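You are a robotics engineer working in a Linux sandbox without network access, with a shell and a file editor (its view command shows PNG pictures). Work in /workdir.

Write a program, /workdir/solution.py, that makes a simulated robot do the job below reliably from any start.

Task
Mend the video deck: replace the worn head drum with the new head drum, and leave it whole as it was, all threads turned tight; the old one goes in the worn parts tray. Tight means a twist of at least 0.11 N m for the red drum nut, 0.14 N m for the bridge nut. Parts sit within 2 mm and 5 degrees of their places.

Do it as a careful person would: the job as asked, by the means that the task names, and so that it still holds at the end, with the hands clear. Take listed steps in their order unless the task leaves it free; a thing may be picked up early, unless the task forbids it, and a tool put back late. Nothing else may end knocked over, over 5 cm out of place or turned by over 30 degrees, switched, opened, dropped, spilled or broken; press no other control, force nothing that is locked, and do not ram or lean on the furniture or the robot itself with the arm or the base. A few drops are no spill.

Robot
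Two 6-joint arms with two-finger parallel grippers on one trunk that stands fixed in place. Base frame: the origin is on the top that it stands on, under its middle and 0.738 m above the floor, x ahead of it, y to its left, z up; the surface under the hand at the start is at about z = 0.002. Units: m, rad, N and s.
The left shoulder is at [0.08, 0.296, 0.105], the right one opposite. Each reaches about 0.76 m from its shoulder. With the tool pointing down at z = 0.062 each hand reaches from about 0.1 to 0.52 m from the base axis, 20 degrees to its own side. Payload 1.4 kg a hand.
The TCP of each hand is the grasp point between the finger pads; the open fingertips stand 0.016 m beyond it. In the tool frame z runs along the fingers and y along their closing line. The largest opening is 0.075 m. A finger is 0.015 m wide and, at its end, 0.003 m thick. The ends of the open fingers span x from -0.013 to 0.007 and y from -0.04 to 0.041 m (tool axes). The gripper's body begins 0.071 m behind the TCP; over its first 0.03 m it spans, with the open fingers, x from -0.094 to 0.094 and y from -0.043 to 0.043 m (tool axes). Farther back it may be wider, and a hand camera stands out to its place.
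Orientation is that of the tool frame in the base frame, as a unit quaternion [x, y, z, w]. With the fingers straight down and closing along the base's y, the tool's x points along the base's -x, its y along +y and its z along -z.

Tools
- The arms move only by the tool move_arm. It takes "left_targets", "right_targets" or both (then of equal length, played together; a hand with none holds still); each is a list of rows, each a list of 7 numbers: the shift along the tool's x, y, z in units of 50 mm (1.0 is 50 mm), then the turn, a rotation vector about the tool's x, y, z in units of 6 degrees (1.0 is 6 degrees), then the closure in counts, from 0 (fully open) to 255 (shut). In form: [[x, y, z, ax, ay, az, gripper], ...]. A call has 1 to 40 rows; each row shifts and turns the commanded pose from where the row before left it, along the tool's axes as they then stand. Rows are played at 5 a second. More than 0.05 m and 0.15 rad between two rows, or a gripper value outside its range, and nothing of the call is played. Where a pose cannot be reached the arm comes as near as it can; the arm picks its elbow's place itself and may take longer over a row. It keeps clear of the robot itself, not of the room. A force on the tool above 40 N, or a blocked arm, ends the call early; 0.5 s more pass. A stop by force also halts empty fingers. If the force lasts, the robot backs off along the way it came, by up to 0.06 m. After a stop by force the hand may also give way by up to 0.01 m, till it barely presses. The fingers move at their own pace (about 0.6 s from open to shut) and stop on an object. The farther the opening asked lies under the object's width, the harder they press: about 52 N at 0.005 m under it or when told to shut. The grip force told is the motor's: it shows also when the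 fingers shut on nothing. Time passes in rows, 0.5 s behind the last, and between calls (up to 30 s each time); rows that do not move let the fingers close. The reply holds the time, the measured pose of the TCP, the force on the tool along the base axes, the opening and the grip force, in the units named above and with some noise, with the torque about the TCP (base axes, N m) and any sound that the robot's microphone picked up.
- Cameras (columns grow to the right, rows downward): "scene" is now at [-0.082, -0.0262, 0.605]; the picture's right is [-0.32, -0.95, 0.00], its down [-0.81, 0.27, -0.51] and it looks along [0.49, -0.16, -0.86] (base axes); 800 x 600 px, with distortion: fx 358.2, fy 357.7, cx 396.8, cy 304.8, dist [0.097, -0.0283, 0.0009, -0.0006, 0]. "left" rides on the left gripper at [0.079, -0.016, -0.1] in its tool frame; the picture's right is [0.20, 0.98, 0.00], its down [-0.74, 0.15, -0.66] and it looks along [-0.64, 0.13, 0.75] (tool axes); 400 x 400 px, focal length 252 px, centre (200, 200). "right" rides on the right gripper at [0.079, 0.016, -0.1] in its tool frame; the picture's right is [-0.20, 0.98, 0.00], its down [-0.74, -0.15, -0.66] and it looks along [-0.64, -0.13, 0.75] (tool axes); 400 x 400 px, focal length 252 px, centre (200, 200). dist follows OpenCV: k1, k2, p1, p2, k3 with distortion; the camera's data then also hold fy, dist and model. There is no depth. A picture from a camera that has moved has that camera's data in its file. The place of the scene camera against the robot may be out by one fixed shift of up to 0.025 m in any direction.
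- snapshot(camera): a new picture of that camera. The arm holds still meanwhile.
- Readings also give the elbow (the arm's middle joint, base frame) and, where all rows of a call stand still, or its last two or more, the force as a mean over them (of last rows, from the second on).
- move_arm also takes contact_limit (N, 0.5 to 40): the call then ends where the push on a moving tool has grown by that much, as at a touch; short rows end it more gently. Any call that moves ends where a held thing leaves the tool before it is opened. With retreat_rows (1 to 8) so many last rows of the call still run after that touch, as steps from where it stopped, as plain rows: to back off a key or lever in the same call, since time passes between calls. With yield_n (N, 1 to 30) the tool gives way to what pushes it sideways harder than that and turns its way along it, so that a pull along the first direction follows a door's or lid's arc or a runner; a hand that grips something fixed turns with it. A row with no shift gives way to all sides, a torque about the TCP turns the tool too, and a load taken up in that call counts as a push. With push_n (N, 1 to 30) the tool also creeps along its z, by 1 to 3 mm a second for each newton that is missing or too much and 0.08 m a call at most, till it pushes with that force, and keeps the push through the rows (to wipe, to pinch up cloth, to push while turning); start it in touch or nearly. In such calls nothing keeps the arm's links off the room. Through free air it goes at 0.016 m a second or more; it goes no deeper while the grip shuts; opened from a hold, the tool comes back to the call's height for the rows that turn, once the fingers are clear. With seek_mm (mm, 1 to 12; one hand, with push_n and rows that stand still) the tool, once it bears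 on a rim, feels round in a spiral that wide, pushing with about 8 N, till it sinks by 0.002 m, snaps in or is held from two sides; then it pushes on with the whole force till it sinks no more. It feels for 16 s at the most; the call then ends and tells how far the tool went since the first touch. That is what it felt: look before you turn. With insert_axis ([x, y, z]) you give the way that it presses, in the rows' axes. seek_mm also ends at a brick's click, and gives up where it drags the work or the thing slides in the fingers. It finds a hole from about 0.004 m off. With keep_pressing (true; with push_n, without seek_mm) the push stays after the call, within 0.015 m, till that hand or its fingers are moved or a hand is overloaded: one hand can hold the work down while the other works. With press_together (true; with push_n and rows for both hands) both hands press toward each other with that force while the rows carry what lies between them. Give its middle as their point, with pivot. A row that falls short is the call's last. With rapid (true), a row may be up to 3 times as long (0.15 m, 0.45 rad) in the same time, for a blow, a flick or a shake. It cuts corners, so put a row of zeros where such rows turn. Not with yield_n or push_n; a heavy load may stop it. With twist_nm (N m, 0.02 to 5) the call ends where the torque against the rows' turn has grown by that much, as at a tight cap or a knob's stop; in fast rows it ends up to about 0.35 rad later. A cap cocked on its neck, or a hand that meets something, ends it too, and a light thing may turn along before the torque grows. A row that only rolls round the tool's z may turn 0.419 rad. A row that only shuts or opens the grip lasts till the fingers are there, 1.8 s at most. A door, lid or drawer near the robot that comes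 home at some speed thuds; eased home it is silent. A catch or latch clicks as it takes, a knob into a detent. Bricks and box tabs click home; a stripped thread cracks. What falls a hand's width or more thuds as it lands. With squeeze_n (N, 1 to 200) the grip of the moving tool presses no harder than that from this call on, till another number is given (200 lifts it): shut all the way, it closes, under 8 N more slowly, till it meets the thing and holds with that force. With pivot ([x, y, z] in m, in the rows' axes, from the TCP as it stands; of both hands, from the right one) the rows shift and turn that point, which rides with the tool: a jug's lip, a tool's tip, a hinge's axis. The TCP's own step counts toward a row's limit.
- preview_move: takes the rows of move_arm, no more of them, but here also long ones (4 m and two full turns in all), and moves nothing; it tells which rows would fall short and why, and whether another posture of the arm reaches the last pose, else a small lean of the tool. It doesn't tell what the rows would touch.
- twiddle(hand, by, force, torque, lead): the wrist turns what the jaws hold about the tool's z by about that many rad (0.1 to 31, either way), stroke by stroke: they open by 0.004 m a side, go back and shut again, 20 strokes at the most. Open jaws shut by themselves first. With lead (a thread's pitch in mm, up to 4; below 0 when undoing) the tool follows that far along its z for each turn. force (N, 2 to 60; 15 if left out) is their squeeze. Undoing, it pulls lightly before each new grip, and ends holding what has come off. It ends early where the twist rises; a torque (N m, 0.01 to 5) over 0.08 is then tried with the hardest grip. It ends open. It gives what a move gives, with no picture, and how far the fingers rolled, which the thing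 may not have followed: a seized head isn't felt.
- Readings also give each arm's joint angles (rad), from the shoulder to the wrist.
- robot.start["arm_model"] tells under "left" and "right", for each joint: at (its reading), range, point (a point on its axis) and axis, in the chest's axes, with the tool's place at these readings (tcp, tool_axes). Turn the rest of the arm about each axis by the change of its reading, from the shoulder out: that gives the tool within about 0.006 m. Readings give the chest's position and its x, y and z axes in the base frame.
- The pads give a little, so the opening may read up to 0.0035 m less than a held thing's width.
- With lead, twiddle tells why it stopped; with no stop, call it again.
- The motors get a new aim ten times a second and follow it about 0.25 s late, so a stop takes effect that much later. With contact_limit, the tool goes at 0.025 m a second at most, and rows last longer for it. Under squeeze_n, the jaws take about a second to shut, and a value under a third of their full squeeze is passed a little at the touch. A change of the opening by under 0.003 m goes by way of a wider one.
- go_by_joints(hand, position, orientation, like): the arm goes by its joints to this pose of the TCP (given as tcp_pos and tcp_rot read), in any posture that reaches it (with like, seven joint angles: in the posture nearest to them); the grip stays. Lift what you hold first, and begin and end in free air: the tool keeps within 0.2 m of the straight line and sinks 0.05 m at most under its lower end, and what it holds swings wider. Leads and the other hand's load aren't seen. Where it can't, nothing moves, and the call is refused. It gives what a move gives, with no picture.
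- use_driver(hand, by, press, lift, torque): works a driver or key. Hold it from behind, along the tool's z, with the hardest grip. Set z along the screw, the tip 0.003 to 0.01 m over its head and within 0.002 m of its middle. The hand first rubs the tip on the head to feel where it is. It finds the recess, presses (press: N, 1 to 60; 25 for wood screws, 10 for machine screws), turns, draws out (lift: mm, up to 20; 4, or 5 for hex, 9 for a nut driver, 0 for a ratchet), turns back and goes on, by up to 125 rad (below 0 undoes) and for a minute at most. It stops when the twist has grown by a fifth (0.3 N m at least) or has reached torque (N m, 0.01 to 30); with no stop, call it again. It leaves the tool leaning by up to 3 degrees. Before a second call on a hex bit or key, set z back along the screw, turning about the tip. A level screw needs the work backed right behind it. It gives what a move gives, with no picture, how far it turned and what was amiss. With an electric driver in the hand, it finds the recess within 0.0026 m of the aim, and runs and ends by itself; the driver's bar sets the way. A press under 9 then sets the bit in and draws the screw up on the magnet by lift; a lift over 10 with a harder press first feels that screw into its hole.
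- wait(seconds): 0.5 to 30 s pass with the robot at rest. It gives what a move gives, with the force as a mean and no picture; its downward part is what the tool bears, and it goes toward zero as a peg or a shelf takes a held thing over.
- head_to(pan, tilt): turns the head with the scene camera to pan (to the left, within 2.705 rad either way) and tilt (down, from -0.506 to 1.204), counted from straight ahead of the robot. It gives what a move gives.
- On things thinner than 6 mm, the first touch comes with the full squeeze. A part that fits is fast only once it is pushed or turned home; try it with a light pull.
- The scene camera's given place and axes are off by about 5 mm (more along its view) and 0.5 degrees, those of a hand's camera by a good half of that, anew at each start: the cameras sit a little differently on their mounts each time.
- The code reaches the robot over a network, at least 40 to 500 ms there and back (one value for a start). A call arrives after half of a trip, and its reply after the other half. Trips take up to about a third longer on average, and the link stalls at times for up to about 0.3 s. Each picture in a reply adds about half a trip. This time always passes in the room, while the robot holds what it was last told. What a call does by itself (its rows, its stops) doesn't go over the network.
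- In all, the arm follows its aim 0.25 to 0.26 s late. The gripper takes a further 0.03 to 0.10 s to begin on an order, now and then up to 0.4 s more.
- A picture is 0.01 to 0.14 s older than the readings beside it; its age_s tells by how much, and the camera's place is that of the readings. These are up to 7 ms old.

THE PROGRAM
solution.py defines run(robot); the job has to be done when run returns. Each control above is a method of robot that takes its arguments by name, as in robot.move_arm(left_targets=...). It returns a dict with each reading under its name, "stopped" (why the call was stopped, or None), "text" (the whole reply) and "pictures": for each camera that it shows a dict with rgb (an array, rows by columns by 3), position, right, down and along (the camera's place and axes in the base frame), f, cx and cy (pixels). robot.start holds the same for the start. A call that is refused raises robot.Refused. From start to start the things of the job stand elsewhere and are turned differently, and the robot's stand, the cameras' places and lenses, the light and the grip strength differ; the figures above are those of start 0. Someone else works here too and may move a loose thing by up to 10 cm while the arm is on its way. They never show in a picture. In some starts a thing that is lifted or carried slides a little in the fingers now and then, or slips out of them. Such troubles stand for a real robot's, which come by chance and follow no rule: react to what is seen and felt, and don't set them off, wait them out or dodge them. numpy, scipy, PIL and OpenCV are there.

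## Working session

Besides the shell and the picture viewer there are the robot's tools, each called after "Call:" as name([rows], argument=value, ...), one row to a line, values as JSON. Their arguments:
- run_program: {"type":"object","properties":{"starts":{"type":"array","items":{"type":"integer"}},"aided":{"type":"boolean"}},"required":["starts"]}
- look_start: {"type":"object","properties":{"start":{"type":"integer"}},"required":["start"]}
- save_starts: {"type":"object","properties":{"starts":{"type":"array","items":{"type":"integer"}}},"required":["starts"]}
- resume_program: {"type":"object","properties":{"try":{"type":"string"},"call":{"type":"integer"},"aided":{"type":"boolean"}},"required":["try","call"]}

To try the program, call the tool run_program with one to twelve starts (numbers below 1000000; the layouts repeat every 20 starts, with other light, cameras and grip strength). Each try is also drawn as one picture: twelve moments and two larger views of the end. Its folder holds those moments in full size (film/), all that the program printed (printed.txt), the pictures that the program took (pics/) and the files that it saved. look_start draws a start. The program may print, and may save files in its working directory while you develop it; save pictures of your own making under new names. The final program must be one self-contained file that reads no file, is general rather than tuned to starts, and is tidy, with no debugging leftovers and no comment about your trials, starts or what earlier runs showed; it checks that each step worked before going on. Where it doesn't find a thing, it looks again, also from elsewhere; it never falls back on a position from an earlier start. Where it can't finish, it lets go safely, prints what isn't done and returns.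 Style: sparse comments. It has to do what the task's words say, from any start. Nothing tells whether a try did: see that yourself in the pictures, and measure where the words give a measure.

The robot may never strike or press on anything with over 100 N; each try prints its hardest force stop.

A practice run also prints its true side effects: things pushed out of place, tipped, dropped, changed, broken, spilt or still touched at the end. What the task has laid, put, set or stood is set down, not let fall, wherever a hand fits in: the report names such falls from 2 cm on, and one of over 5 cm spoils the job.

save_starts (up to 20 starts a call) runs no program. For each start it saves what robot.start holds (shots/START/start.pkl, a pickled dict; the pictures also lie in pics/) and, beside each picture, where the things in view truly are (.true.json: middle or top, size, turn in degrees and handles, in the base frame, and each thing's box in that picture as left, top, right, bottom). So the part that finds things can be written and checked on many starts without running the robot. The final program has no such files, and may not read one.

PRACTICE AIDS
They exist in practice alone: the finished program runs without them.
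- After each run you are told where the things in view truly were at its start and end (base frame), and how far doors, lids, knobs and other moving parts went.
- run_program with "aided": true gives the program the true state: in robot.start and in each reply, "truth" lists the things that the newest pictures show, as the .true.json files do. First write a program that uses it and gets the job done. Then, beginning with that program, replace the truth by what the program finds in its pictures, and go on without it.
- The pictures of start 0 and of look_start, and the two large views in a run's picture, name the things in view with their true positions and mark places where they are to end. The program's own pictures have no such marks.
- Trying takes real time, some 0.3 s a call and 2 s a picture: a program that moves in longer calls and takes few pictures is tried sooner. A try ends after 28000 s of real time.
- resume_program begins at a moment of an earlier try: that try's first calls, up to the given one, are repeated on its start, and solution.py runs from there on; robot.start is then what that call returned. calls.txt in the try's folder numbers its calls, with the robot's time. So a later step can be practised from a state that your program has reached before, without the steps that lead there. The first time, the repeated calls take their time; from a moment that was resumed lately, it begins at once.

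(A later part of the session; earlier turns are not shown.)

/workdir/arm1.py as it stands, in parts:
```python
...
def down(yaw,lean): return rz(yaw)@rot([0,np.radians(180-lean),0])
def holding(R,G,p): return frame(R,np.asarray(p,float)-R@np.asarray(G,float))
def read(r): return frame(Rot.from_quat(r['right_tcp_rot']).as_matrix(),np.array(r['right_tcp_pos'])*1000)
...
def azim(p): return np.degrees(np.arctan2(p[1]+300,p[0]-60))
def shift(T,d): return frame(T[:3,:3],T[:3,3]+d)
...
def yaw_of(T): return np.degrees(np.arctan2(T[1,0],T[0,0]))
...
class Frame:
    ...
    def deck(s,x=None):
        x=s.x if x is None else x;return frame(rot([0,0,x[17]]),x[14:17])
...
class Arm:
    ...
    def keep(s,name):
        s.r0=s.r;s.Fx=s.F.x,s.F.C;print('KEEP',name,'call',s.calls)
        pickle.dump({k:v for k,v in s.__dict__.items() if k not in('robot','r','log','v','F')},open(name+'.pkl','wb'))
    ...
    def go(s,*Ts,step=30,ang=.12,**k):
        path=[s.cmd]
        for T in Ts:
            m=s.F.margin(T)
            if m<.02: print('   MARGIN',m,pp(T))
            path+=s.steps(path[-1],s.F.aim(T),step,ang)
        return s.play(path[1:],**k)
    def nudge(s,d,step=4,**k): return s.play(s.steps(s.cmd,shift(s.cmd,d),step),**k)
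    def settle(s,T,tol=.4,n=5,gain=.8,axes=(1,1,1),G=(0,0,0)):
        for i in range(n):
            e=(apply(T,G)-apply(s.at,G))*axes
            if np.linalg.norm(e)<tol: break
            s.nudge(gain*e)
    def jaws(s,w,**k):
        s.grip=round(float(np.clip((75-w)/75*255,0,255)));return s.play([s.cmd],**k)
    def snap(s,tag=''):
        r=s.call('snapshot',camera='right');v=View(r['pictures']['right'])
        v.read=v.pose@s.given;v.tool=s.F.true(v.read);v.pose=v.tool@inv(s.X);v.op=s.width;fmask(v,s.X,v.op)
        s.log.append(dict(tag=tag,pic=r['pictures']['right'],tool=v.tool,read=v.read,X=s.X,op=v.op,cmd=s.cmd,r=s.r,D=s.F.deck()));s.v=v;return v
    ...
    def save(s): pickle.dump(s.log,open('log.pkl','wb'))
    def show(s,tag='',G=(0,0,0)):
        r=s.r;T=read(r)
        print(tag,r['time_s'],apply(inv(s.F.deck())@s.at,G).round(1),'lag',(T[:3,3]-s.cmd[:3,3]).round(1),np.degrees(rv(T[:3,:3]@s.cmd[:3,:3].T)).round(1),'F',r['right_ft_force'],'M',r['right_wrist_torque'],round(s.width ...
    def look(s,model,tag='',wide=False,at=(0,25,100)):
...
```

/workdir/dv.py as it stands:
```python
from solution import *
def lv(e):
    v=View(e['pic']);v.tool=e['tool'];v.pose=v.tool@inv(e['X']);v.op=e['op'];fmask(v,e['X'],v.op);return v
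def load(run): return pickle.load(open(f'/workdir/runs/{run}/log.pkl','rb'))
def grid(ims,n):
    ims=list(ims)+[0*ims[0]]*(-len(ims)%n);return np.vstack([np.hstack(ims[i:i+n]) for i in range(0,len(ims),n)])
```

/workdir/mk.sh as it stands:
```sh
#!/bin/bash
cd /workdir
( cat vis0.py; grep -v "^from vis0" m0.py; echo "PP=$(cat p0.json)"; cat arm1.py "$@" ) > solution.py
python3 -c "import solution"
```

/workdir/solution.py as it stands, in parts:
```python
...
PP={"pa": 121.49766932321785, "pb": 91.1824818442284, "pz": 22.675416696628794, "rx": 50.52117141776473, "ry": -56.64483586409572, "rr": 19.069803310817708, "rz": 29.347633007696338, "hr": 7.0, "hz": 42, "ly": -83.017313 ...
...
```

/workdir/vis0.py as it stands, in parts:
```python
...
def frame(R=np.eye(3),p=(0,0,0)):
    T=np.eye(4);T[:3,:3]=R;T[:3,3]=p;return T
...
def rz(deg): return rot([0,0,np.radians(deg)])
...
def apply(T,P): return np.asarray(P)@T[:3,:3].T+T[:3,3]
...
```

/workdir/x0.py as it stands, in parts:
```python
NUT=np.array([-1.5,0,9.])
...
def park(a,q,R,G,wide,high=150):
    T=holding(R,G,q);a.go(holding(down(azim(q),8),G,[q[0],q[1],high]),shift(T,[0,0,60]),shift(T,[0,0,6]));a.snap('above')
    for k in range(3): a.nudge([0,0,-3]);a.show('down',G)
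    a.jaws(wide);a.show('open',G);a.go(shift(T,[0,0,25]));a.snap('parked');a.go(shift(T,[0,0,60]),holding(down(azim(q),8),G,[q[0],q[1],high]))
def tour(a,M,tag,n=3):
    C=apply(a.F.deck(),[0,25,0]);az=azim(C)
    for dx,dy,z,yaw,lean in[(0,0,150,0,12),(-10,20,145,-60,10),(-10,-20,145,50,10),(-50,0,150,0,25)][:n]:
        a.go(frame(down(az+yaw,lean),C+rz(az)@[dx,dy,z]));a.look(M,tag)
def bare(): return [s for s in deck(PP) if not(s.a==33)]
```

```bash
cd /workdir; cut -c1-170 runs/013_start0/out.txt | grep -v "^look\|^down"
```

```text
cal 0.984375 [ 79.83  16.1  -99.6 ]
x [ 0.08  0.23 -0.56  0.93 -0.31 -1.04  0.01  0.17] [ 2.12 -0.81  0.15] [ 0.24  0.46 -0.13] [-1.08 -0.28  0.14] 0.28281251457515566
KEEP s0 call 15
plan 34.746641161957015 60 0
at 30.2 [-64.3  23.6 112.3] lag [-0.6 -0.5 -0.2] [-0.1  0.4  0.2] F [1.3, 1.0, 1.8] M [0.02, 0.03, 0.03] 36.0 0.1 
cyc 0.67 40.1 [-65.6  25.6 112.5] lag [ 0.   1.8 -0.6] [-0.   0.3  0.4] F [1.1, 0.8, 0.0] M [0.01, 0.0, 0.02] 36.0 0.0 
cyc 1.33 50.1 [-66.1  24.4 113.3] lag [-1.1  1.4 -0.3] [-0.1  0.3  0.5] F [1.9, 1.0, 0.2] M [-0.01, 0.05, 0.01] 35.9 0.1 
  part  52 0.94 [-62.98  24.64 110.35] [-0.  0. -0.] in hand [-3.99 -1.54 11.81] [-179.75    0.   -155.03]
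cyc 2.00 60.8 [-64.8  23.4 112.4] lag [-0.6  0.5 -1.8] [-0.1  0.1  0.4] F [2.6, 2.0, 0.8] M [0.01, 0.03, 0.05] 35.9 0.1 
cyc 2.67 71.0 [-64.2  23.5 114.1] lag [-0.1  0.1 -0.6] [0.1 0.3 0.4] F [0.8, 1.6, 1.0] M [-0.02, -0.04, 0.04] 35.9 0.0 
  part  52 0.9 [-63.29  24.54 110.96] [-0.  0. -0.] in hand [-2.46  0.29 11.8 ] [-179.88    0.22 -155.37]
cyc 3.33 81.3 [-64.1  24.8 114.5] lag [ 1.1  1.1 -0.6] [-0.   0.5  0.7] F [2.9, 2.1, 0.5] M [0.0, 0.04, 0.03] 36.0 0.0 
cyc 4.00 91.0 [-63.6  23.8 114.1] lag [ 0.7  0.1 -1.6] [-0.2  0.3  0.2] F [1.9, 1.1, 1.7] M [-0.03, 0.02, 0.07] 35.9 0.0 
  part  52 0.88 [-63.52  24.58 112.1 ] [-0. -0.  0.] in hand [-1.92  0.35 10.8 ] [-179.67    0.14 -155.6 ]
pull 94.3 [-64.7  23.6 114.2] lag [ -0.2   0.7 -10.5] [-0.2  0.7  0.2] F [-4.5, -1.4, -8.3] M [0.08, -0.08, 0.07] 21.1 18.1 
cyc 4.67 106.4 [-64.7  23.2 115.2] lag [-0.4  0.7 -1. ] [-0.1  0.5  0.2] F [1.0, 1.1, 0.0] M [-0.02, 0.0, 0.02] 35.9 0.0 
pull 109.3 [-65.4  23.1 116.1] lag [-0.8  1.2 -9.1] [-0.2  0.9  0.1] F [-3.7, 0.0, -6.2] M [0.06, -0.02, 0.02] 21.1 17.3 
cyc 5.33 121.8 [-64.5  23.3 116.6] lag [-0.2  0.6 -0.1] [-0.2  0.3  0.2] F [2.4, 0.5, 0.5] M [0.03, 0.03, 0.05] 35.9 0.0 
pull 124.8 [-65.   23.6 116.9] lag [-0.3  1.2 -8.8] [-0.2  0.4  0.1] F [-4.8, -2.3, -9.4] M [0.14, -0.05, 0.05] 20.7 18.6 
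cyc 6.00 137.3 [-65.7  23.9 117.5] lag [-0.5  2.   0.3] [-0.2  0.4  0.5] F [5.7, 3.0, 1.5] M [0.04, -0.01, 0.08] 36.0 0.2 
pull 140.3 [-65.3  23.4 116.6] lag [-0.5  1.2 -9.6] [-0.1  0.8  0.2] F [-4.5, -2.8, -6.5] M [0.07, -0.08, 0.0] 20.7 18.2 
cyc 6.67 153.1 [-65.6  22.9 116.8] lag [-1.2  1.2 -1. ] [-0.2  0.4  0.6] F [-3.0, -1.2, -1.8] M [0.06, 0.0, 0.01] 35.9 0.0 
pull 156.3 [-64.6  22.6 124.5] lag [-0.7  0.2 -2.3] [0.1 0.5 0. ] F [-0.6, 0.1, -0.1] M [0.05, -0.04, -0.01] 20.9 19.1 
OFF 6.666666666666667
KEEP off0 call 51
open 168.2 [ 104.8 -250.7    8.9] lag [ 0.7 -0.   2.5] [-0.2  0.   0.1] F [-0.3, -0.6, 2.0] M [-0.02, -0.01, 0.02] 35.9 0.0 
plan 14.349000799362676 60 4
at 177.5 [ 63.6  24.8 110.7] lag [ 0.4 -0.3 -0.6] [-0.   0.3 -0.3] F [7.0, 1.5, 3.5] M [0.01, 0.02, 0.03] 35.9 0.0 
cyc 0.67 187.5 [ 61.7  25.  111. ] lag [-0.7  1.4 -0.8] [0.  0.3 0.4] F [7.1, 0.9, 2.2] M [0.02, 0.0, 0.09] 35.9 0.1 
cyc 1.33 197.4 [ 62.6  26.5 110.8] lag [ 1.1  1.6 -1.6] [0.1 0.4 0.6] F [2.8, 1.7, 0.4] M [0.02, -0.01, 0.03] 36.0 0.0 
  part  48 0.92 [ 64.    24.52 111.24] [0. 0. 0.] in hand [-2.18 -2.77  8.59] [ 179.74   -3.61 -175.59]
cyc 2.00 207.6 [ 62.7  26.9 111. ] lag [ 0.9  1.4 -1.9] [0.1 0.3 0.6] F [7.6, 1.1, 2.6] M [0.03, 0.05, -0.02] 36.0 0.1 
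cyc 2.67 217.5 [ 61.7  27.4 111.8] lag [ 0.5  2.4 -1.6] [0.4 0.3 0.3] F [-3.3, -1.6, -2.0] M [0.04, -0.03, 0.08] 36.0 0.1 
  part  48 0.92 [ 63.83  24.6  112.28] [0. 0. 0.] in hand [-1.87 -2.67  8.25] [ 179.56   -3.62 -175.78]
cyc 3.33 227.6 [ 62.2  26.7 112.8] lag [ 0.1  1.5 -1.1] [0.4 0.3 0.7] F [5.2, 0.8, 1.1] M [0.03, -0.01, 0.08] 35.9 0.1 
cyc 4.00 237.5 [ 63.2  26.7 113.2] lag [ 0.6  0.7 -1.3] [0.1 0.3 0.3] F [3.4, 0.6, 2.0] M [-0.02, -0.06, 0.05] 36.0 0.1 
  part  48 0.92 [ 64.06  24.59 113.56] [0. 0. 0.] in hand [-1.3  -2.45  8.6 ] [ 179.75   -3.78 -175.69]
pull 240.8 [ 62.1  24.2 114.1] lag [-1.9 -0.1 -9.5] [-0.3  1.1  0.2] F [-4.0, -0.8, -5.7] M [0.05, -0.14, 0.0] 21.1 18.4 
cyc 4.67 253.1 [ 62.8  27.1 114.7] lag [ 0.4  1.  -0.3] [0.2 0.1 0.5] F [7.4, 2.0, 2.3] M [0.04, 0.03, -0.01] 36.0 0.1 
pull 256.0 [ 61.8  24.5 114.6] lag [-2.   0.2 -9.5] [-0.2  1.5  0.2] F [-3.6, -0.2, -7.0] M [0.11, -0.14, -0.01] 20.9 19.9 
cyc 5.33 267.9 [ 62.3  27.1 114.4] lag [ 0.1  1.5 -1. ] [0.4 0.2 0.2] F [2.9, 0.8, 0.5] M [0.01, 0.03, 0.03] 36.0 0.0 
pull 270.9 [ 62.3  24.2 114.4] lag [ -1.9  -0.3 -10.2] [-0.2  1.4  0.1] F [-9.2, -2.1, -6.8] M [0.14, -0.1, -0.02] 21.1 19.1 
cyc 6.00 283.7 [ 62.1  27.6 114.9] lag [ 0.5  2.  -1.1] [0.1 0.2 0.4] F [-4.9, -0.5, -2.2] M [-0.02, -0.04, 0.08] 35.9 0.0 
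pull 286.6 [ 62.7  24.3 115.6] lag [-1.6 -0.5 -9.5] [-0.4  1.2  0.1] F [-2.3, 0.2, -5.4] M [0.04, -0.1, -0.01] 21.1 18.7 
cyc 6.67 298.5 [ 63.4  27.8 115.3] lag [ 1.4  1.1 -1.3] [0.  0.2 0.4] F [1.5, 1.0, 0.6] M [0.03, 0.01, 0.01] 35.9 0.1 
pull 301.4 [ 63.1  24.8 123.4] lag [-1.1 -0.6 -2.2] [-0.2  0.3  0.1] F [-2.4, -0.2, -1.8] M [-0.04, 0.0, -0.02] 21.1 19.0 
OFF 6.666666666666667
KEEP off1 call 100
open 313.1 [  85.4 -287.7   10.5] lag [3.3 2.  3.8] [ 0.6 -1.2 -0.1] F [1.0, 0.9, 4.9] M [-0.12, 0.1, 0.01] 35.9 0.0 
KEEP s1 call 119
grip 340.0 [-9.4 24.3 98.5] lag [-0.1  0.4 -1.6] [0.  0.1 0.1] F [-0.7, 0.2, 0.2] M [0.06, -0.02, 0.0] 29.4 23.6 
KEEP s2 call 130
lift 341.4 [ -9.2  24.  102.9] lag [-0.2 -0.  -4.2] [-0.1  0.2  0.1] F [-0.1, -0.2, -0.4] M [0.01, -0.02, 0.02] 29.4 23.1 
lift 342.5 [ -9.4  23.9 110.9] lag [-0.3  0.  -3.2] [-0.1  0.3  0.1] F [-1.2, 0.0, -1.2] M [0.03, -0.01, -0.01] 29.4 23.5 
lift 343.6 [ -9.6  23.3 118.5] lag [-0.8 -0.2 -2.6] [-0.1  0.5  0.1] F [-1.0, 0.0, -2.2] M [0.02, -0.02, -0.03] 29.4 22.9 
lift 344.7 [ -9.5  23.8 127. ] lag [-0.3  0.1 -1.1] [-0.1  0.2  0.1] F [-1.6, -0.5, -1.8] M [-0.01, 0.0, -0.03] 29.4 23.4 
open 354.5 [ 207.4 -255.5   11.6] lag [ 1.5 -0.4  6.1] [-0.1 -0.4  0.3] F [0.8, 1.4, 1.3] M [-0.07, 0.05, 0.0] 48.3 0.0 
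KEEP s3 call 152
plan 24.040938659037497 60 0
at 375.8 [-0.2 25.3 85.4] lag [0.2 0.9 0. ] [0.  0.2 0.1] F [-1.7, -0.1, -0.6] M [0.0, -0.03, -0.01] 38.2 0.1 
cyc 0.67 385.7 [ 0.5 25.  84.7] lag [ 0.4  0.2 -1.2] [-0.   0.4  0.3] F [3.3, 2.0, 0.6] M [0.05, 0.02, 0.03] 37.9 0.1 
cyc 1.33 395.7 [-1.1 25.9 85.3] lag [ 0.1  2.  -1.2] [0.1 0.4 0.6] F [1.7, 0.7, 0.9] M [0.0, 0.0, 0.05] 38.1 0.1 
  part  40 0.8 [ 0.3  24.77 84.07] [0. 0. 0.] in hand [-1.97 -1.57  9.92] [-179.78    0.34 -165.62]
cyc 2.00 406.1 [-1.9 25.1 86.7] lag [-1.   2.  -0.3] [0.1 0.6 0.7] F [2.5, 0.9, 0.8] M [-0.01, 0.02, 0.04] 37.7 0.1 
cyc 2.67 416.1 [-1.9 24.8 86.2] lag [-1.3  1.8 -1.3] [-0.   0.5  0.7] F [2.5, 0.7, 1.1] M [0.03, 0.01, 0.0] 37.9 0.2 
  part  40 0.78 [ 0.49 24.55 85.24] [0. 0. 0.] in hand [-3.11 -0.92  9.85] [-179.69    0.31 -165.57]
cyc 3.33 426.7 [-0.9 25.4 87.5] lag [-0.2  1.3 -0.6] [0.  0.2 0.3] F [2.1, 1.1, 0.9] M [0.02, 0.01, 0.04] 37.9 0.1 
cyc 4.00 436.6 [-0.6 25.5 87.9] lag [ 0.2  1.2 -0.8] [-0.1  0.6  0.3] F [1.8, 1.4, -0.2] M [0.01, 0.0, 0.05] 38.1 0.0 
  part  40 0.8 [ 0.55 24.57 86.65] [-0.  0. -0.] in hand [-1.67 -1.21  9.78] [-179.64    0.33 -165.82]
pull 439.9 [-0.6 23.9 88.6] lag [-1.  -0.  -9.1] [-0.1  0.7  0.2] F [-4.4, -0.5, -5.7] M [0.07, -0.07, 0.03] 23.0 17.7 
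cyc 4.67 451.8 [-1.  25.7 87.9] lag [ 0.1  1.4 -1.2] [-0.   0.5  0.3] F [2.3, 1.4, 1.1] M [0.0, 0.03, 0.05] 38.1 0.1 
pull 454.8 [-1.2 24.3 89.2] lag [-1.1  0.6 -9. ] [-0.1  0.9  0.1] F [-1.0, 0.2, -3.7] M [0.04, 0.0, 0.02] 23.0 19.9 
cyc 5.33 466.7 [-1.2 25.8 88.8] lag [ 0.   1.6 -0.8] [0.  0.2 0.1] F [2.3, 0.6, 0.9] M [0.02, 0.03, 0.07] 37.7 0.0 
pull 469.6 [-1.3 23.9 89.6] lag [-1.5  0.4 -9.1] [-0.1  0.6  0.3] F [-3.8, 0.7, -6.9] M [0.03, -0.07, -0.03] 23.1 18.2 
cyc 6.00 481.7 [-1.4 25.2 89.1] lag [-0.7  1.4 -1. ] [0.  0.2 0.4] F [1.6, 1.6, 0.7] M [-0.01, 0.02, 0.05] 37.7 0.1 
pull 484.7 [-1.3 24.  89.7] lag [-1.4  0.5 -9.5] [-0.3  1.2  0.1] F [-7.2, -1.4, -6.4] M [0.06, -0.11, 0.02] 22.8 19.7 
cyc 6.67 497.4 [-0.4 26.  89.6] lag [ 0.7  1.2 -1.1] [0.1 0.3 0.1] F [2.0, 1.0, -0.7] M [0.01, -0.02, 0.0] 38.1 0.0 
pull 500.4 [-0.3 24.9 98.5] lag [-0.   0.4 -1.2] [-0.1  0.4  0.2] F [-1.2, -0.1, -0.6] M [-0.01, 0.0, 0.01] 23.0 18.1 
OFF 6.666666666666667
KEEP off2 call 188
   >> right hand out of reach, approached as far as the arm can: row 14 (row 14: the arm would meet the robot's body; short by 0.015 m and 0.0 rad)
Traceback (most recent call last):
  File "solution.py", line 371, in run
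    q=np.array([210,-350,10.]);a.mem['red']=q;park(a,q,down(azim(q),lean),NUT,38);tour(a,M,'nored');a.keep('s4')
                                              ~~~~^^^^^^^^^^^^^^^^^^^^^^^^^^^^^^^
  File "solution.py", line 344, in park
    T=holding(R,G,q);a.go(holding(down(azim(q),8),G,[q[0],q[1],high]),shift(T,[0,0,60]),shift(T,[0,0,6]));a.snap('above')
                     ~~~~^^^^^^^^^^^^^^^^^^^^^^^^^^^^^^^^^^^^^^^^^^^^^^^^^^^^^^^^^^^^^^^^^^^^^^^^^^^^^^^^
  File "solution.py", line 274, in go
    return s.play(path[1:],**k)
           ~~~~~~^^^^^^^^^^^^^^
  File "solution.py", line 262, in play
    s.cmd=read(s.r);raise RuntimeError('stopped')
                    ^^^^^^^^^^^^^^^^^^^^^^^^^^^^^
RuntimeError: stopped
```

```bash
cd /workdir; cut -c1-170 runs/013_start21/out.txt | grep -v "^look\|^down\|^cyc\|part" | tail -14; python3 -c "
from dv import *
L=load('013_start0');print([(i,e['tag']) for i,e in enumerate(L)])
ix=[i for i,e in enumerate(L) if e['tag'] in('lift','nonuts','bridge up','nobridge')]
ims=[cv2.resize(L[i]['pic']['rgb'][20:280,70:330,::-1],None,fx=2,fy=2,interpolation=cv2.INTER_CUBIC) for i in [ix[k] for k in (0,1,4,5,7,8,9,10,13)]]
cv2.imwrite('v/a.png',grid(ims,3))"
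```

```text
Traceback (most recent call last):
  File "solution.py", line 359, in run
    p,lean,yaw=undo(a,x,112,M,YN,36);az=azim(p);a.keep(f'off{k}')
               ~~~~^^^^^^^^^^^^^^^^^
  File "solution.py", line 335, in undo
    n=2;p=cycles(a,p,az-half,az+half,lean,NUT,n,.8*half/180,wide);turns+=n*half/180;a.show(f'cyc {turns:.2f}',NUT)
          ~~~~~~^^^^^^^^^^^^^^^^^^^^^^^^^^^^^^^^^^^^^^^^^^^^^^^^^
  File "solution.py", line 324, in cycles
    a.play(Ts,gs,rapid=True,**k);return p
    ~~~~~~^^^^^^^^^^^^^^^^^^^^^^
  File "solution.py", line 262, in play
    s.cmd=read(s.r);raise RuntimeError('stopped')
                    ^^^^^^^^^^^^^^^^^^^^^^^^^^^^^
RuntimeError: stopped
[(0, 'cal'), (1, 's'), (2, 's'), (3, 's'), (4, 's'), (5, 's'), (6, 's'), (7, 'nut'), (8, 'nut'), (9, 'nut'), (10, 'nut'), (11, 'lift'), (12, 'lift'), (13, 'above'), (14, 'parked'), (15, 'nut'), (16, 'nut'), (17, 'nut'), (18, 'nut'), (19, 'lift'), (20, 'lift'), (21, 'above'), (22, 'parked'), (23, 'nonuts'), (24, 'nonuts'), (25, 'nonuts'), (26, 'bridge'), (27, 'held'), (28, 'bridge up'), (29, 'bridge up'), (30, 'above'), (31, 'parked'), (32, 'nobridge'), (33, 'nobridge'), (34, 'nobridge'), (35, 'nut'), (36, 'nut'), (37, 'nut'), (38, 'nut'), (39, 'lift'), (40, 'lift')]
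```

View /workdir/v/a.png

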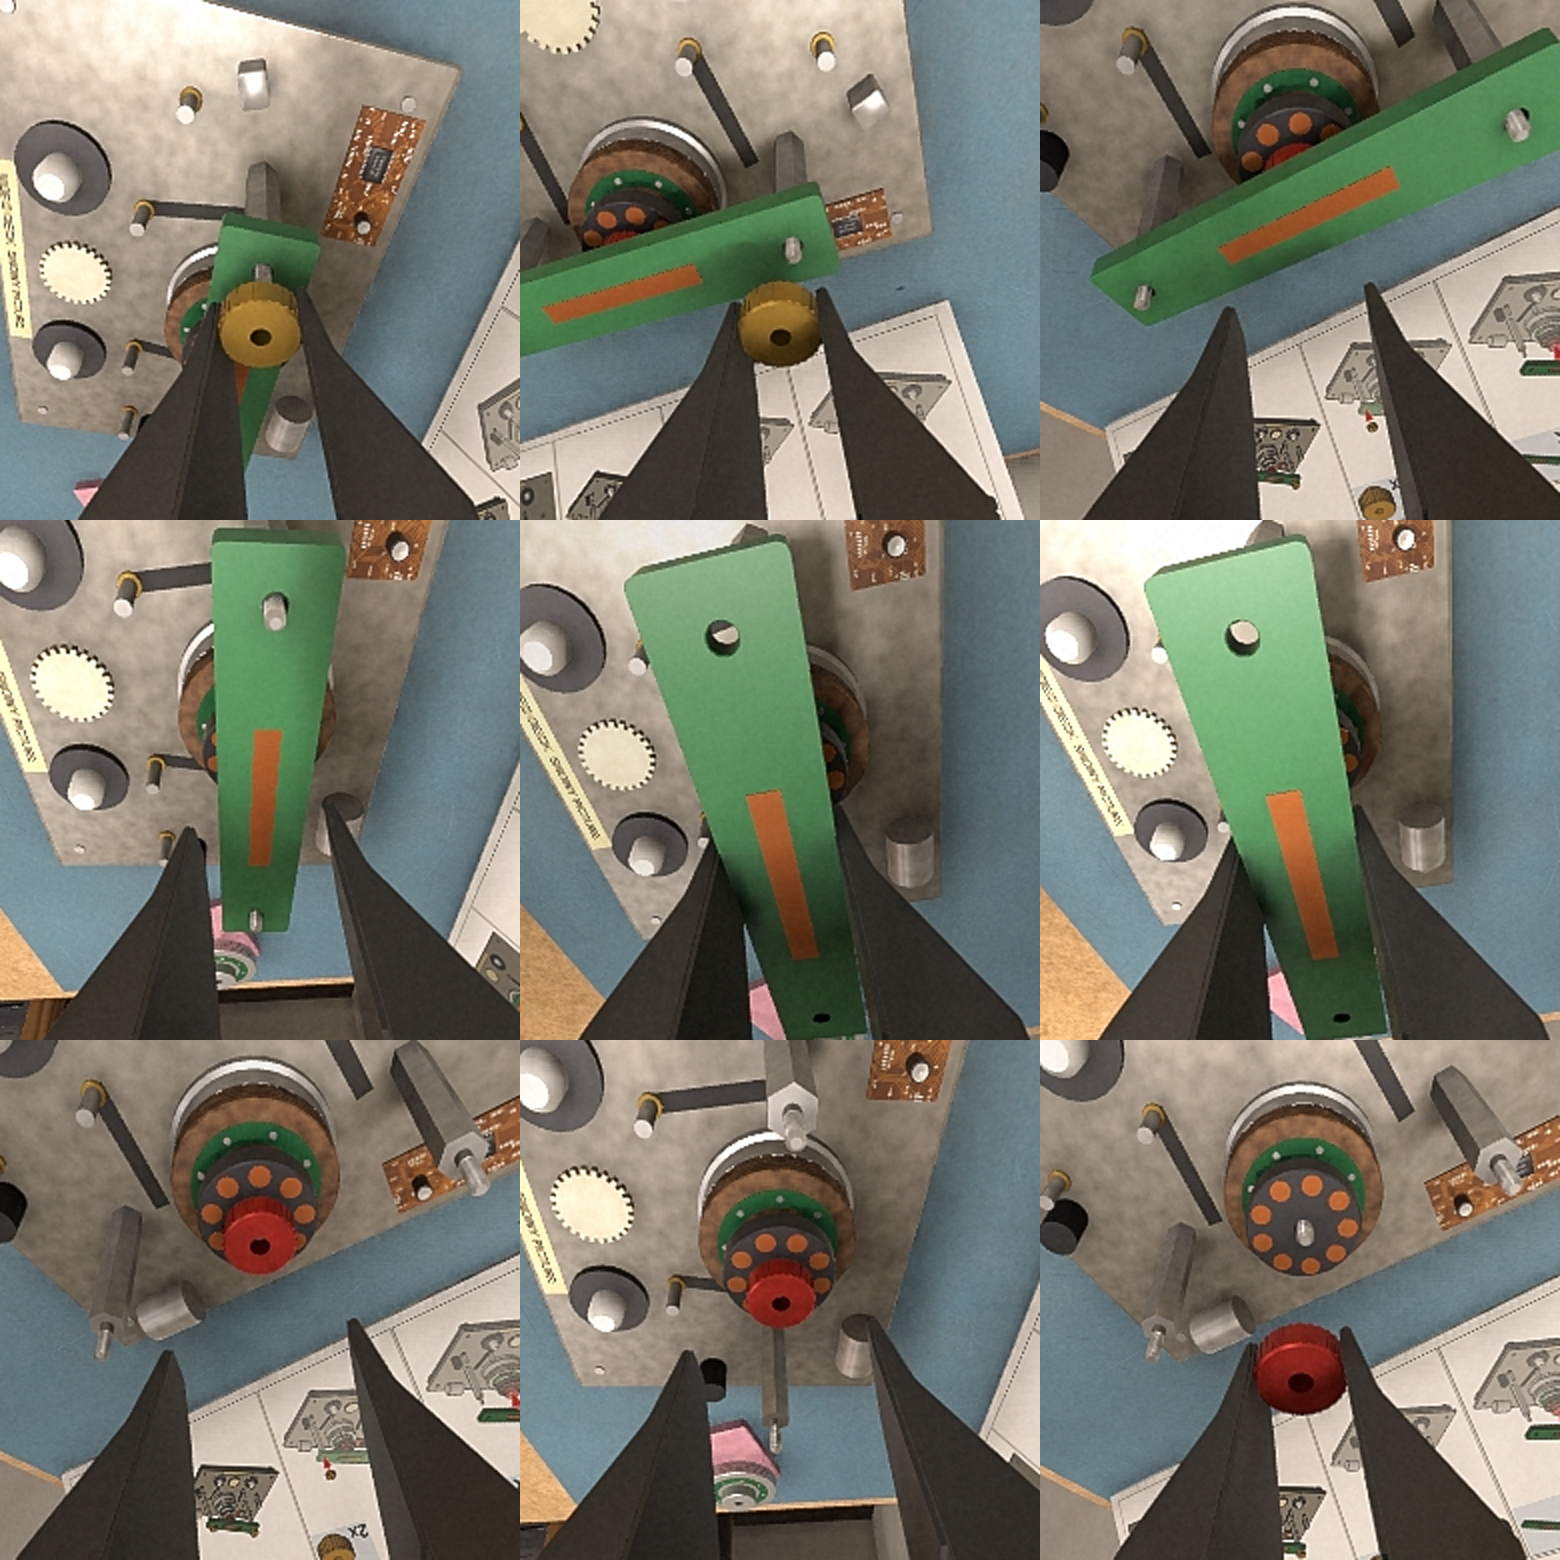

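```bash
cd /workdir; cut -c1-200 runs/013_start21/out.txt | grep -v "^look\|^down\|part" | tail -22 | head -10; grep "^down\|^look" runs/013_start0/out.txt | cut -c1-150 | sed -n '7,60p'
```

```text
cyc 6.67 155.5 [-64.7  23.1 116.8] lag [-0.5  0.5 -1.3] [0.1 0.2 0.2] F [3.1, 1.3, 1.8] M [-0.01, 0.0, 0.03] 36.0 0.0 
pull 158.5 [-65.6  23.  126.2] lag [-1.   1.2 -0.9] [0.2 0.1 0.2] F [-3.7, -1.2, -3.4] M [0.03, -0.02, 0.04] 21.0 16.8 
OFF 6.666666666666667
KEEP off0 call 51
open 169.8 [  64.8 -225.7    9.6] lag [1.6 0.5 3.2] [ 0.3 -0.5  0. ] F [0.8, 1.5, 3.2] M [-0.12, 0.08, -0.01] 36.0 0.1 
plan 1.3684408282346532 60 4
at 178.3 [ 63.8  24.2 109.6] lag [-0.4 -0.9 -2.5] [-0.   0.3  0.2] F [3.3, -0.8, 1.9] M [-0.02, 0.06, 0.02] 36.0 0.2 
   >> stopped in row 4 (right hand): the held thing left the tool; the commanded pose is now the measured one
Traceback (most recent call last):
  File "solution.py", line 359, in run
look nut 397 0.8 chi 9 res [-0.61 -0.15  0.58]
look nut 370 0.79 chi 10 res [ 0.38 -1.05  0.75]
look nut 376 0.8 chi 6 res [ 0.12 -0.85  0.43]
look nut 377 0.8 chi 3 res [ 0.   -0.65  0.44]
look lift 377 0.78 chi 3 res [-0.36 -0.44 -0.02]
look lift 338 0.9 chi 8 res [-0.66  0.55  0.51]
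down 165.3 [ 105.2 -251.    14. ] lag [ 0.9 -0.6  1.6] [-0.3 -0.2  0.1] F [-0.1, -0.9, -0.4] M [-0.03, 0.01, 0.02] 20.9 18.8 
down 166.2 [ 105.3 -251.4   10.4] lag [ 0.6 -0.8  1. ] [-0.2 -0.1  0. ] F [-0.7, -0.1, 0.4] M [0.02, -0.01, -0.01] 20.9 19.0 
down 167.1 [ 105.4 -251.1    9.7] lag [ 0.8 -0.7  3.3] [-0.3 -0.2  0.1] F [0.5, -0.5, 3.8] M [-0.02, 0.01, -0.01] 20.9 18.4 
look nut 244 0.8 chi 12 res [-0.82  0.44 -0.66]
look nut 231 0.78 chi 9 res [-0.38 -0.3  -0.23]
look nut 231 0.78 chi 7 res [-0.39 -0.09 -0.33]
look nut 230 0.79 chi 5 res [-0.26 -0.29 -0.02]
look lift 244 0.81 chi 3 res [-0.22 -0.08 -0.49]
look lift 203 0.94 chi 12 res [-0.91  1.27  0.15]
down 310.3 [  86.1 -292.9   14.3] lag [-0.  -1.7  1.6] [-0.4  0.1  0. ] F [1.5, -1.1, 0.0] M [0.03, 0.05, -0.02] 21.1 19.4 
down 311.2 [  85.8 -292.2   11.4] lag [ 0.3 -1.   1.7] [-0.4  0.2  0.3] F [-0.4, -0.9, 2.0] M [0.01, 0.04, 0.06] 21.1 18.4 
down 312.1 [  85.5 -292.7    9.9] lag [-0.3 -1.1  3.2] [-0.4  0.2  0.1] F [0.4, 0.4, 3.0] M [-0.02, 0.04, -0.01] 21.1 18.9 
look nonuts 266 0.92 chi 7 res [-0.39  0.73  0.14]
look nonuts 381 0.79 chi 4 res [ 0.43  0.51 -0.17]
look nonuts 277 0.93 chi 5 res [ 0.03 -0.81  0.35]
look bridge 381 0.77 chi 4 res [ 0.17 -0.56 -0.42]
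look held 306 0.76 chi 5 res [-0.21 -0.58  0.48]
look bridge up 305 0.57 chi 3 res [-0.7  -0.43 -0.  ]
look bridge up 318 0.52 chi -1 res [-0.61 -0.09 -0.16]
down 351.3 [ 206.6 -257.6   13.2] lag [-0.4 -1.3  1.7] [-0.2  0.1  0.4] F [-0.1, 0.1, 1.1] M [0.03, 0.05, 0.02] 29.4 23.1 
down 352.1 [ 207.3 -257.5   11.1] lag [ 0.1 -1.6  2.6] [-0.4  0.   0.4] F [0.5, -0.9, 2.4] M [-0.02, 0.0, 0.03] 29.4 23.7 
down 353.0 [ 207.5 -257.7   10.9] lag [ 0.  -1.8  5.4] [-0.4  0.   0.4] F [1.7, -1.5, 3.6] M [0.0, 0.13, 0.03] 29.4 23.6 
look nobridge 205 0.92 chi 3 res [-0.11  0.61  0.29]
look nobridge 276 0.78 chi 3 res [-0.14  0.07  0.27]
look nobridge 220 0.92 chi 7 res [ 0.29 -1.    0.  ]
look nut 264 0.77 chi 2 res [-0.03 -0.57  0.34]
look nut 255 0.76 chi 3 res [-0.   -0.4   0.65]
look nut 256 0.76 chi 4 res [-0.07 -0.7   0.7 ]
look nut 256 0.77 chi 5 res [-0.04 -0.75  0.78]
look lift 273 0.78 chi 5 res [-0.99  0.05  0.56]
look lift 225 0.94 chi 5 res [-0.74  0.48  0.53]
```

```bash
cd /workdir; cat > e10.py <<'E'
def run(robot):
    sys.stdout=open('out.txt','w')
    a=Arm(robot,'/workdir/runs/013_start0/off2.pkl')
    try:
        tray=np.array([128,-83,6.]);M=deck(PP);p=apply(a.F.deck(),[0,25,90])
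        a.go(shift(a.at,[0,0,40]))
        q=np.array([260,-370,10.]);a.mem['red']=q;park(a,q,down(azim(q),0),NUT,38);tour(a,M,'nored');a.keep('s4')
        for name,z,wide,q in(('rotor',74.5,58,np.array([150,-520,9.5])),('drum',53,75,tray+[0,0,9])):
            G=NUT;R=down(yaw_of(a.F.deck()),0);p=apply(a.F.deck(),[0,25,z]);a.jaws(wide);a.go(holding(R,G,[p[0],p[1],130]),holding(R,G,p+[0,0,25]))
            p=apply(a.look(M,name,at=(0,25,z)),[0,25,z]);a.go(holding(R,G,p),step=6);a.settle(holding(R,G,p));a.jaws(0,squeeze_n=25);a.show('grip',G);a.look(M,'held')
            for k in range(5): a.nudge([0,0,8]);a.show('lift',G);assert a.cmd[2,3]-read(a.r)[2,3]<12
            a.look(M,name+' up');a.go(holding(R,G,[p[0],p[1],130]));a.look(M,name+' up')
            a.mem[name]=q;park(a,q,down(azim(q),0),G,wide,high=140);M=bare() if name=='drum' else M;tour(a,M,'no'+name,4);a.keep('s'+name)
        q=np.array([522,-371,30.])
        for dx,z,yaw,lean in((-20,80,0,22),(0,50,0,22),(-20,50,40,22),(-60,40,-30,30)):
            a.go(frame(down(azim(q)+yaw,lean),q+rz(azim(q))@[dx,0,z]));a.snap('new')
        a.go(frame(down(0,15),[430,-400,150]))
        for k in('nut0','red','rotor','bridge'):
            q=a.mem[k];a.go(frame(down(azim(q),0),q+[0,0,110]),frame(down(azim(q),0),q+[0,0,40]));a.snap(k);a.go(frame(down(azim(q),0),q+[0,0,110]))
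    except (RuntimeError,AssertionError) as e: import traceback;traceback.print_exc(file=sys.stdout)
    finally: a.save();sys.stdout.flush()
E
./mk.sh x0.py e10.py
```

```text
(no output)
```

Call:
resume_program(try="013_start0", call=188)

```text
start 0: the program ran to its end; ended at 640 s after 109 calls; force stops 0; side effects: none; picture: runs/014_start0/film.png
truly, at the start (base frame, m): video deck middle [0.354, -0.177, 0.056], turned -50.0 degrees; new head drum middle [0.522, -0.371, 0.023], turned -13.0 degrees; drum rotor middle [0.373, -0.161, 0.071], turned -50.0 degrees; earth bridge middle [0.373, -0.161, 0.097], turned -50.0 degrees; bridge nut middle [0.332, -0.112, 0.11], turned -50.0 degrees; bridge nut middle [0.414, -0.21, 0.11], turned -50.0 degrees; worn head drum middle [0.373, -0.161, 0.055], turned -50.0 degrees; worn parts tray top [0.128, -0.083, 0.006], turned -28.0 degrees; drum pad middle [0.495, -0.363, 0.007], turned -27.0 degrees; video deck leaflet middle [0.607, -0.055, 0.135], turned -43.0 degrees; worn parts tray middle [0.128, -0.083, 0.017], turned -28.0 degrees
truly, at the end (base frame, m): video deck middle [0.354, -0.178, 0.056], turned -50.0 degrees; new head drum middle [0.522, -0.371, 0.023], turned -13.0 degrees; drum rotor middle [0.151, -0.513, 0.005], turned -77.0 degrees; earth bridge middle [0.296, -0.504, 0.006], turned -51.0 degrees; red drum nut middle [0.26, -0.368, 0.007], turned 138.0 degrees; bridge nut middle [0.232, -0.417, 0.007], turned 134.0 degrees; worn head drum middle [0.13, -0.088, 0.017], turned 73.0 degrees; worn parts tray top [0.128, -0.083, 0.006], turned -28.0 degrees; drum pad middle [0.495, -0.363, 0.007], turned -27.0 degrees; worn parts tray middle [0.128, -0.083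, 0.017], turned -28.0 degrees; video deck leaflet middle [0.607, -0.055, 0.135], turned -43.0 degrees
```

```bash
cd /workdir; cut -c1-170 runs/014_start0/out.txt | grep -v "^look";python3 -c "
from dv import *
L=load('014_start0');print([(i,e['tag']) for i,e in enumerate(L)])
ix=[[i for i,e in enumerate(L) if e['tag']==t][k] for t,k in(('rotor up',0),('norotor',0),('norotor',3),('drum up',0),('nodrum',0),('nodrum',3),('parked',2),('new',1),('new',3))]
ims=[cv2.resize(L[i]['pic']['rgb'][20:280,70:330,::-1],None,fx=2,fy=2,interpolation=cv2.INTER_CUBIC) for i in ix]
cv2.imwrite('v/a.png',grid(ims,3))"
```

```text
down 505.9 [  87.7 -195.8   12.6] lag [-0.3 -1.   0. ] [-0.1  0.   0.2] F [-0.2, 0.3, 1.5] M [0.0, 0.03, 0.02] 23.0 17.8 
down 506.8 [  88.7 -195.6   10.3] lag [ 0.4 -1.5  0.7] [-0.1  0.   0.1] F [-0.4, 0.7, 1.1] M [0.0, 0.02, 0.01] 23.0 18.1 
down 507.6 [  88.3 -195.5    8.1] lag [ 0.1 -1.1  1.5] [-0.1  0.   0.2] F [-0.1, -0.1, 2.6] M [-0.01, 0.1, 0.03] 23.0 17.7 
open 508.7 [  87.2 -192.9    8.8] lag [1.3 1.3 2.3] [ 0.7 -0.5  0.1] F [1.6, -0.1, 3.2] M [0.0, 0.03, 0.04] 37.7 0.0 
KEEP s4 call 204
grip 535.0 [ 1.1 25.4 76.2] lag [-0.6  1.4  0.8] [ 0.4 -0.   0.2] F [1.1, -0.2, 1.0] M [-0.05, 0.04, 0.02] 40.6 24.7 
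lift 536.5 [ 1.3 24.6 79.6] lag [-1.   0.8 -3.8] [0.3 0.1 0.1] F [-1.2, 1.6, -1.2] M [-0.01, 0.01, 0.01] 40.6 24.4 
lift 537.5 [ 1.2 24.4 88.6] lag [-1.   0.8 -2.9] [0.2 0.3 0.1] F [-0.6, 0.2, -1.1] M [0.0, -0.02, -0.04] 40.6 24.9 
lift 538.6 [ 1.1 23.8 94.5] lag [-1.4  0.5 -5. ] [0.2 0.4 0.1] F [-1.0, 0.8, -1.7] M [0.01, -0.04, 0.0] 40.6 24.7 
lift 539.7 [  1.7  24.4 104.4] lag [-0.5  0.4 -3.1] [0.2 0.3 0.1] F [3.4, 1.5, 0.5] M [-0.02, 0.0, -0.05] 40.6 24.8 
lift 540.8 [  0.9  24.4 111.7] lag [-0.9  1.  -3.8] [0.2 0.4 0.2] F [-0.8, -1.3, -1.2] M [0.04, -0.02, 0.01] 40.6 25.1 
down 548.0 [ 129.7 -377.6   13.2] lag [-1.6 -0.5  1. ] [-0.1  0.3  0.1] F [-0.7, 0.3, 1.7] M [0.0, 0.02, -0.02] 40.6 25.3 
down 548.9 [ 130.  -377.8   13. ] lag [-1.6 -0.7  3.8] [-0.1  0.3 -0. ] F [-1.2, 3.2, 3.2] M [0.0, 0.06, -0.03] 40.6 25.0 
down 549.8 [ 130.1 -377.5   12.9] lag [-1.3 -0.6  6.7] [-0.1  0.3  0.1] F [-0.7, 0.0, 5.3] M [0.01, 0.08, 0.0] 40.6 25.2 
open 551.2 [ 129.8 -377.2   13.3] lag [-1.3 -0.2  7.1] [-0.1  0.3  0.1] F [-0.6, -0.1, -0.8] M [-0.03, 0.01, -0.01] 57.6 0.0 
KEEP srotor call 240
grip 580.1 [ 0.3 25.5 53.3] lag [-0.  -0.3  0.7] [ 0.   0.2 -0. ] F [1.2, 0.5, 0.3] M [-0.05, 0.01, 0.02] 61.4 24.7 
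lift 581.7 [-0.1 25.  56.8] lag [-0.6 -0.3 -3.8] [-0.   0.4 -0. ] F [-0.9, -0.6, -2.0] M [0.04, -0.06, 0.0] 61.4 25.2 
lift 582.8 [-0.4 24.8 63.2] lag [-0.8 -0.2 -5.4] [-0.1  0.7 -0. ] F [0.2, 0.0, -1.7] M [0.02, -0.01, -0.01] 61.4 24.6 
lift 583.9 [ 0.8 24.4 71.4] lag [-0.2 -1.3 -5.2] [-0.1  0.7 -0.2] F [-1.3, 0.4, -3.8] M [0.03, -0.04, -0.03] 61.4 25.0 
lift 585.0 [-0.6 25.  79.2] lag [-0.5  0.2 -5.4] [-0.1  0.8 -0.1] F [-0.4, -0.7, -1.5] M [0.05, -0.04, 0.0] 61.4 24.8 
lift 586.0 [-0.2 24.6 87.5] lag [-0.5 -0.5 -5.1] [-0.1  0.8 -0.1] F [-0.7, 0.0, -2.0] M [0.06, -0.02, 0.01] 61.4 25.4 
down 594.1 [-217.6 -109.9   18.3] lag [0.1 0.2 0.8] [0.4 0.2 0.1] F [-0.7, -0.5, 1.6] M [0.04, -0.04, 0.0] 61.4 25.3 
down 595.0 [-217.7 -109.8   18.2] lag [0.1 0.4 3.7] [0.5 0.1 0.1] F [-0.2, 1.4, 3.2] M [0.05, 0.05, -0.01] 61.4 25.1 
down 595.9 [-218. -110.   18.] lag [-0.2  0.5  6.5] [0.5 0.1 0.1] F [0.8, 1.2, 5.0] M [0.05, 0.12, -0.03] 61.4 25.5 
open 597.4 [-217.8 -110.2   18.4] lag [-0.3  0.2  6.9] [0.4 0.2 0.3] F [-0.6, -0.3, -0.5] M [0.02, -0.01, -0.01] 75.0 0.0 
KEEP sdrum call 276
[(0, 'above'), (1, 'parked'), (2, 'nored'), (3, 'nored'), (4, 'nored'), (5, 'rotor'), (6, 'held'), (7, 'rotor up'), (8, 'rotor up'), (9, 'above'), (10, 'parked'), (11, 'norotor'), (12, 'norotor'), (13, 'norotor'), (14, 'norotor'), (15, 'drum'), (16, 'held'), (17, 'drum up'), (18, 'drum up'), (19, 'above'), (20, 'parked'), (21, 'nodrum'), (22, 'nodrum'), (23, 'nodrum'), (24, 'nodrum'), (25, 'new'), (26, 'new'), (27, 'new'), (28, 'new'), (29, 'nut0'), (30, 'red'), (31, 'rotor'), (32, 'bridge')]
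```

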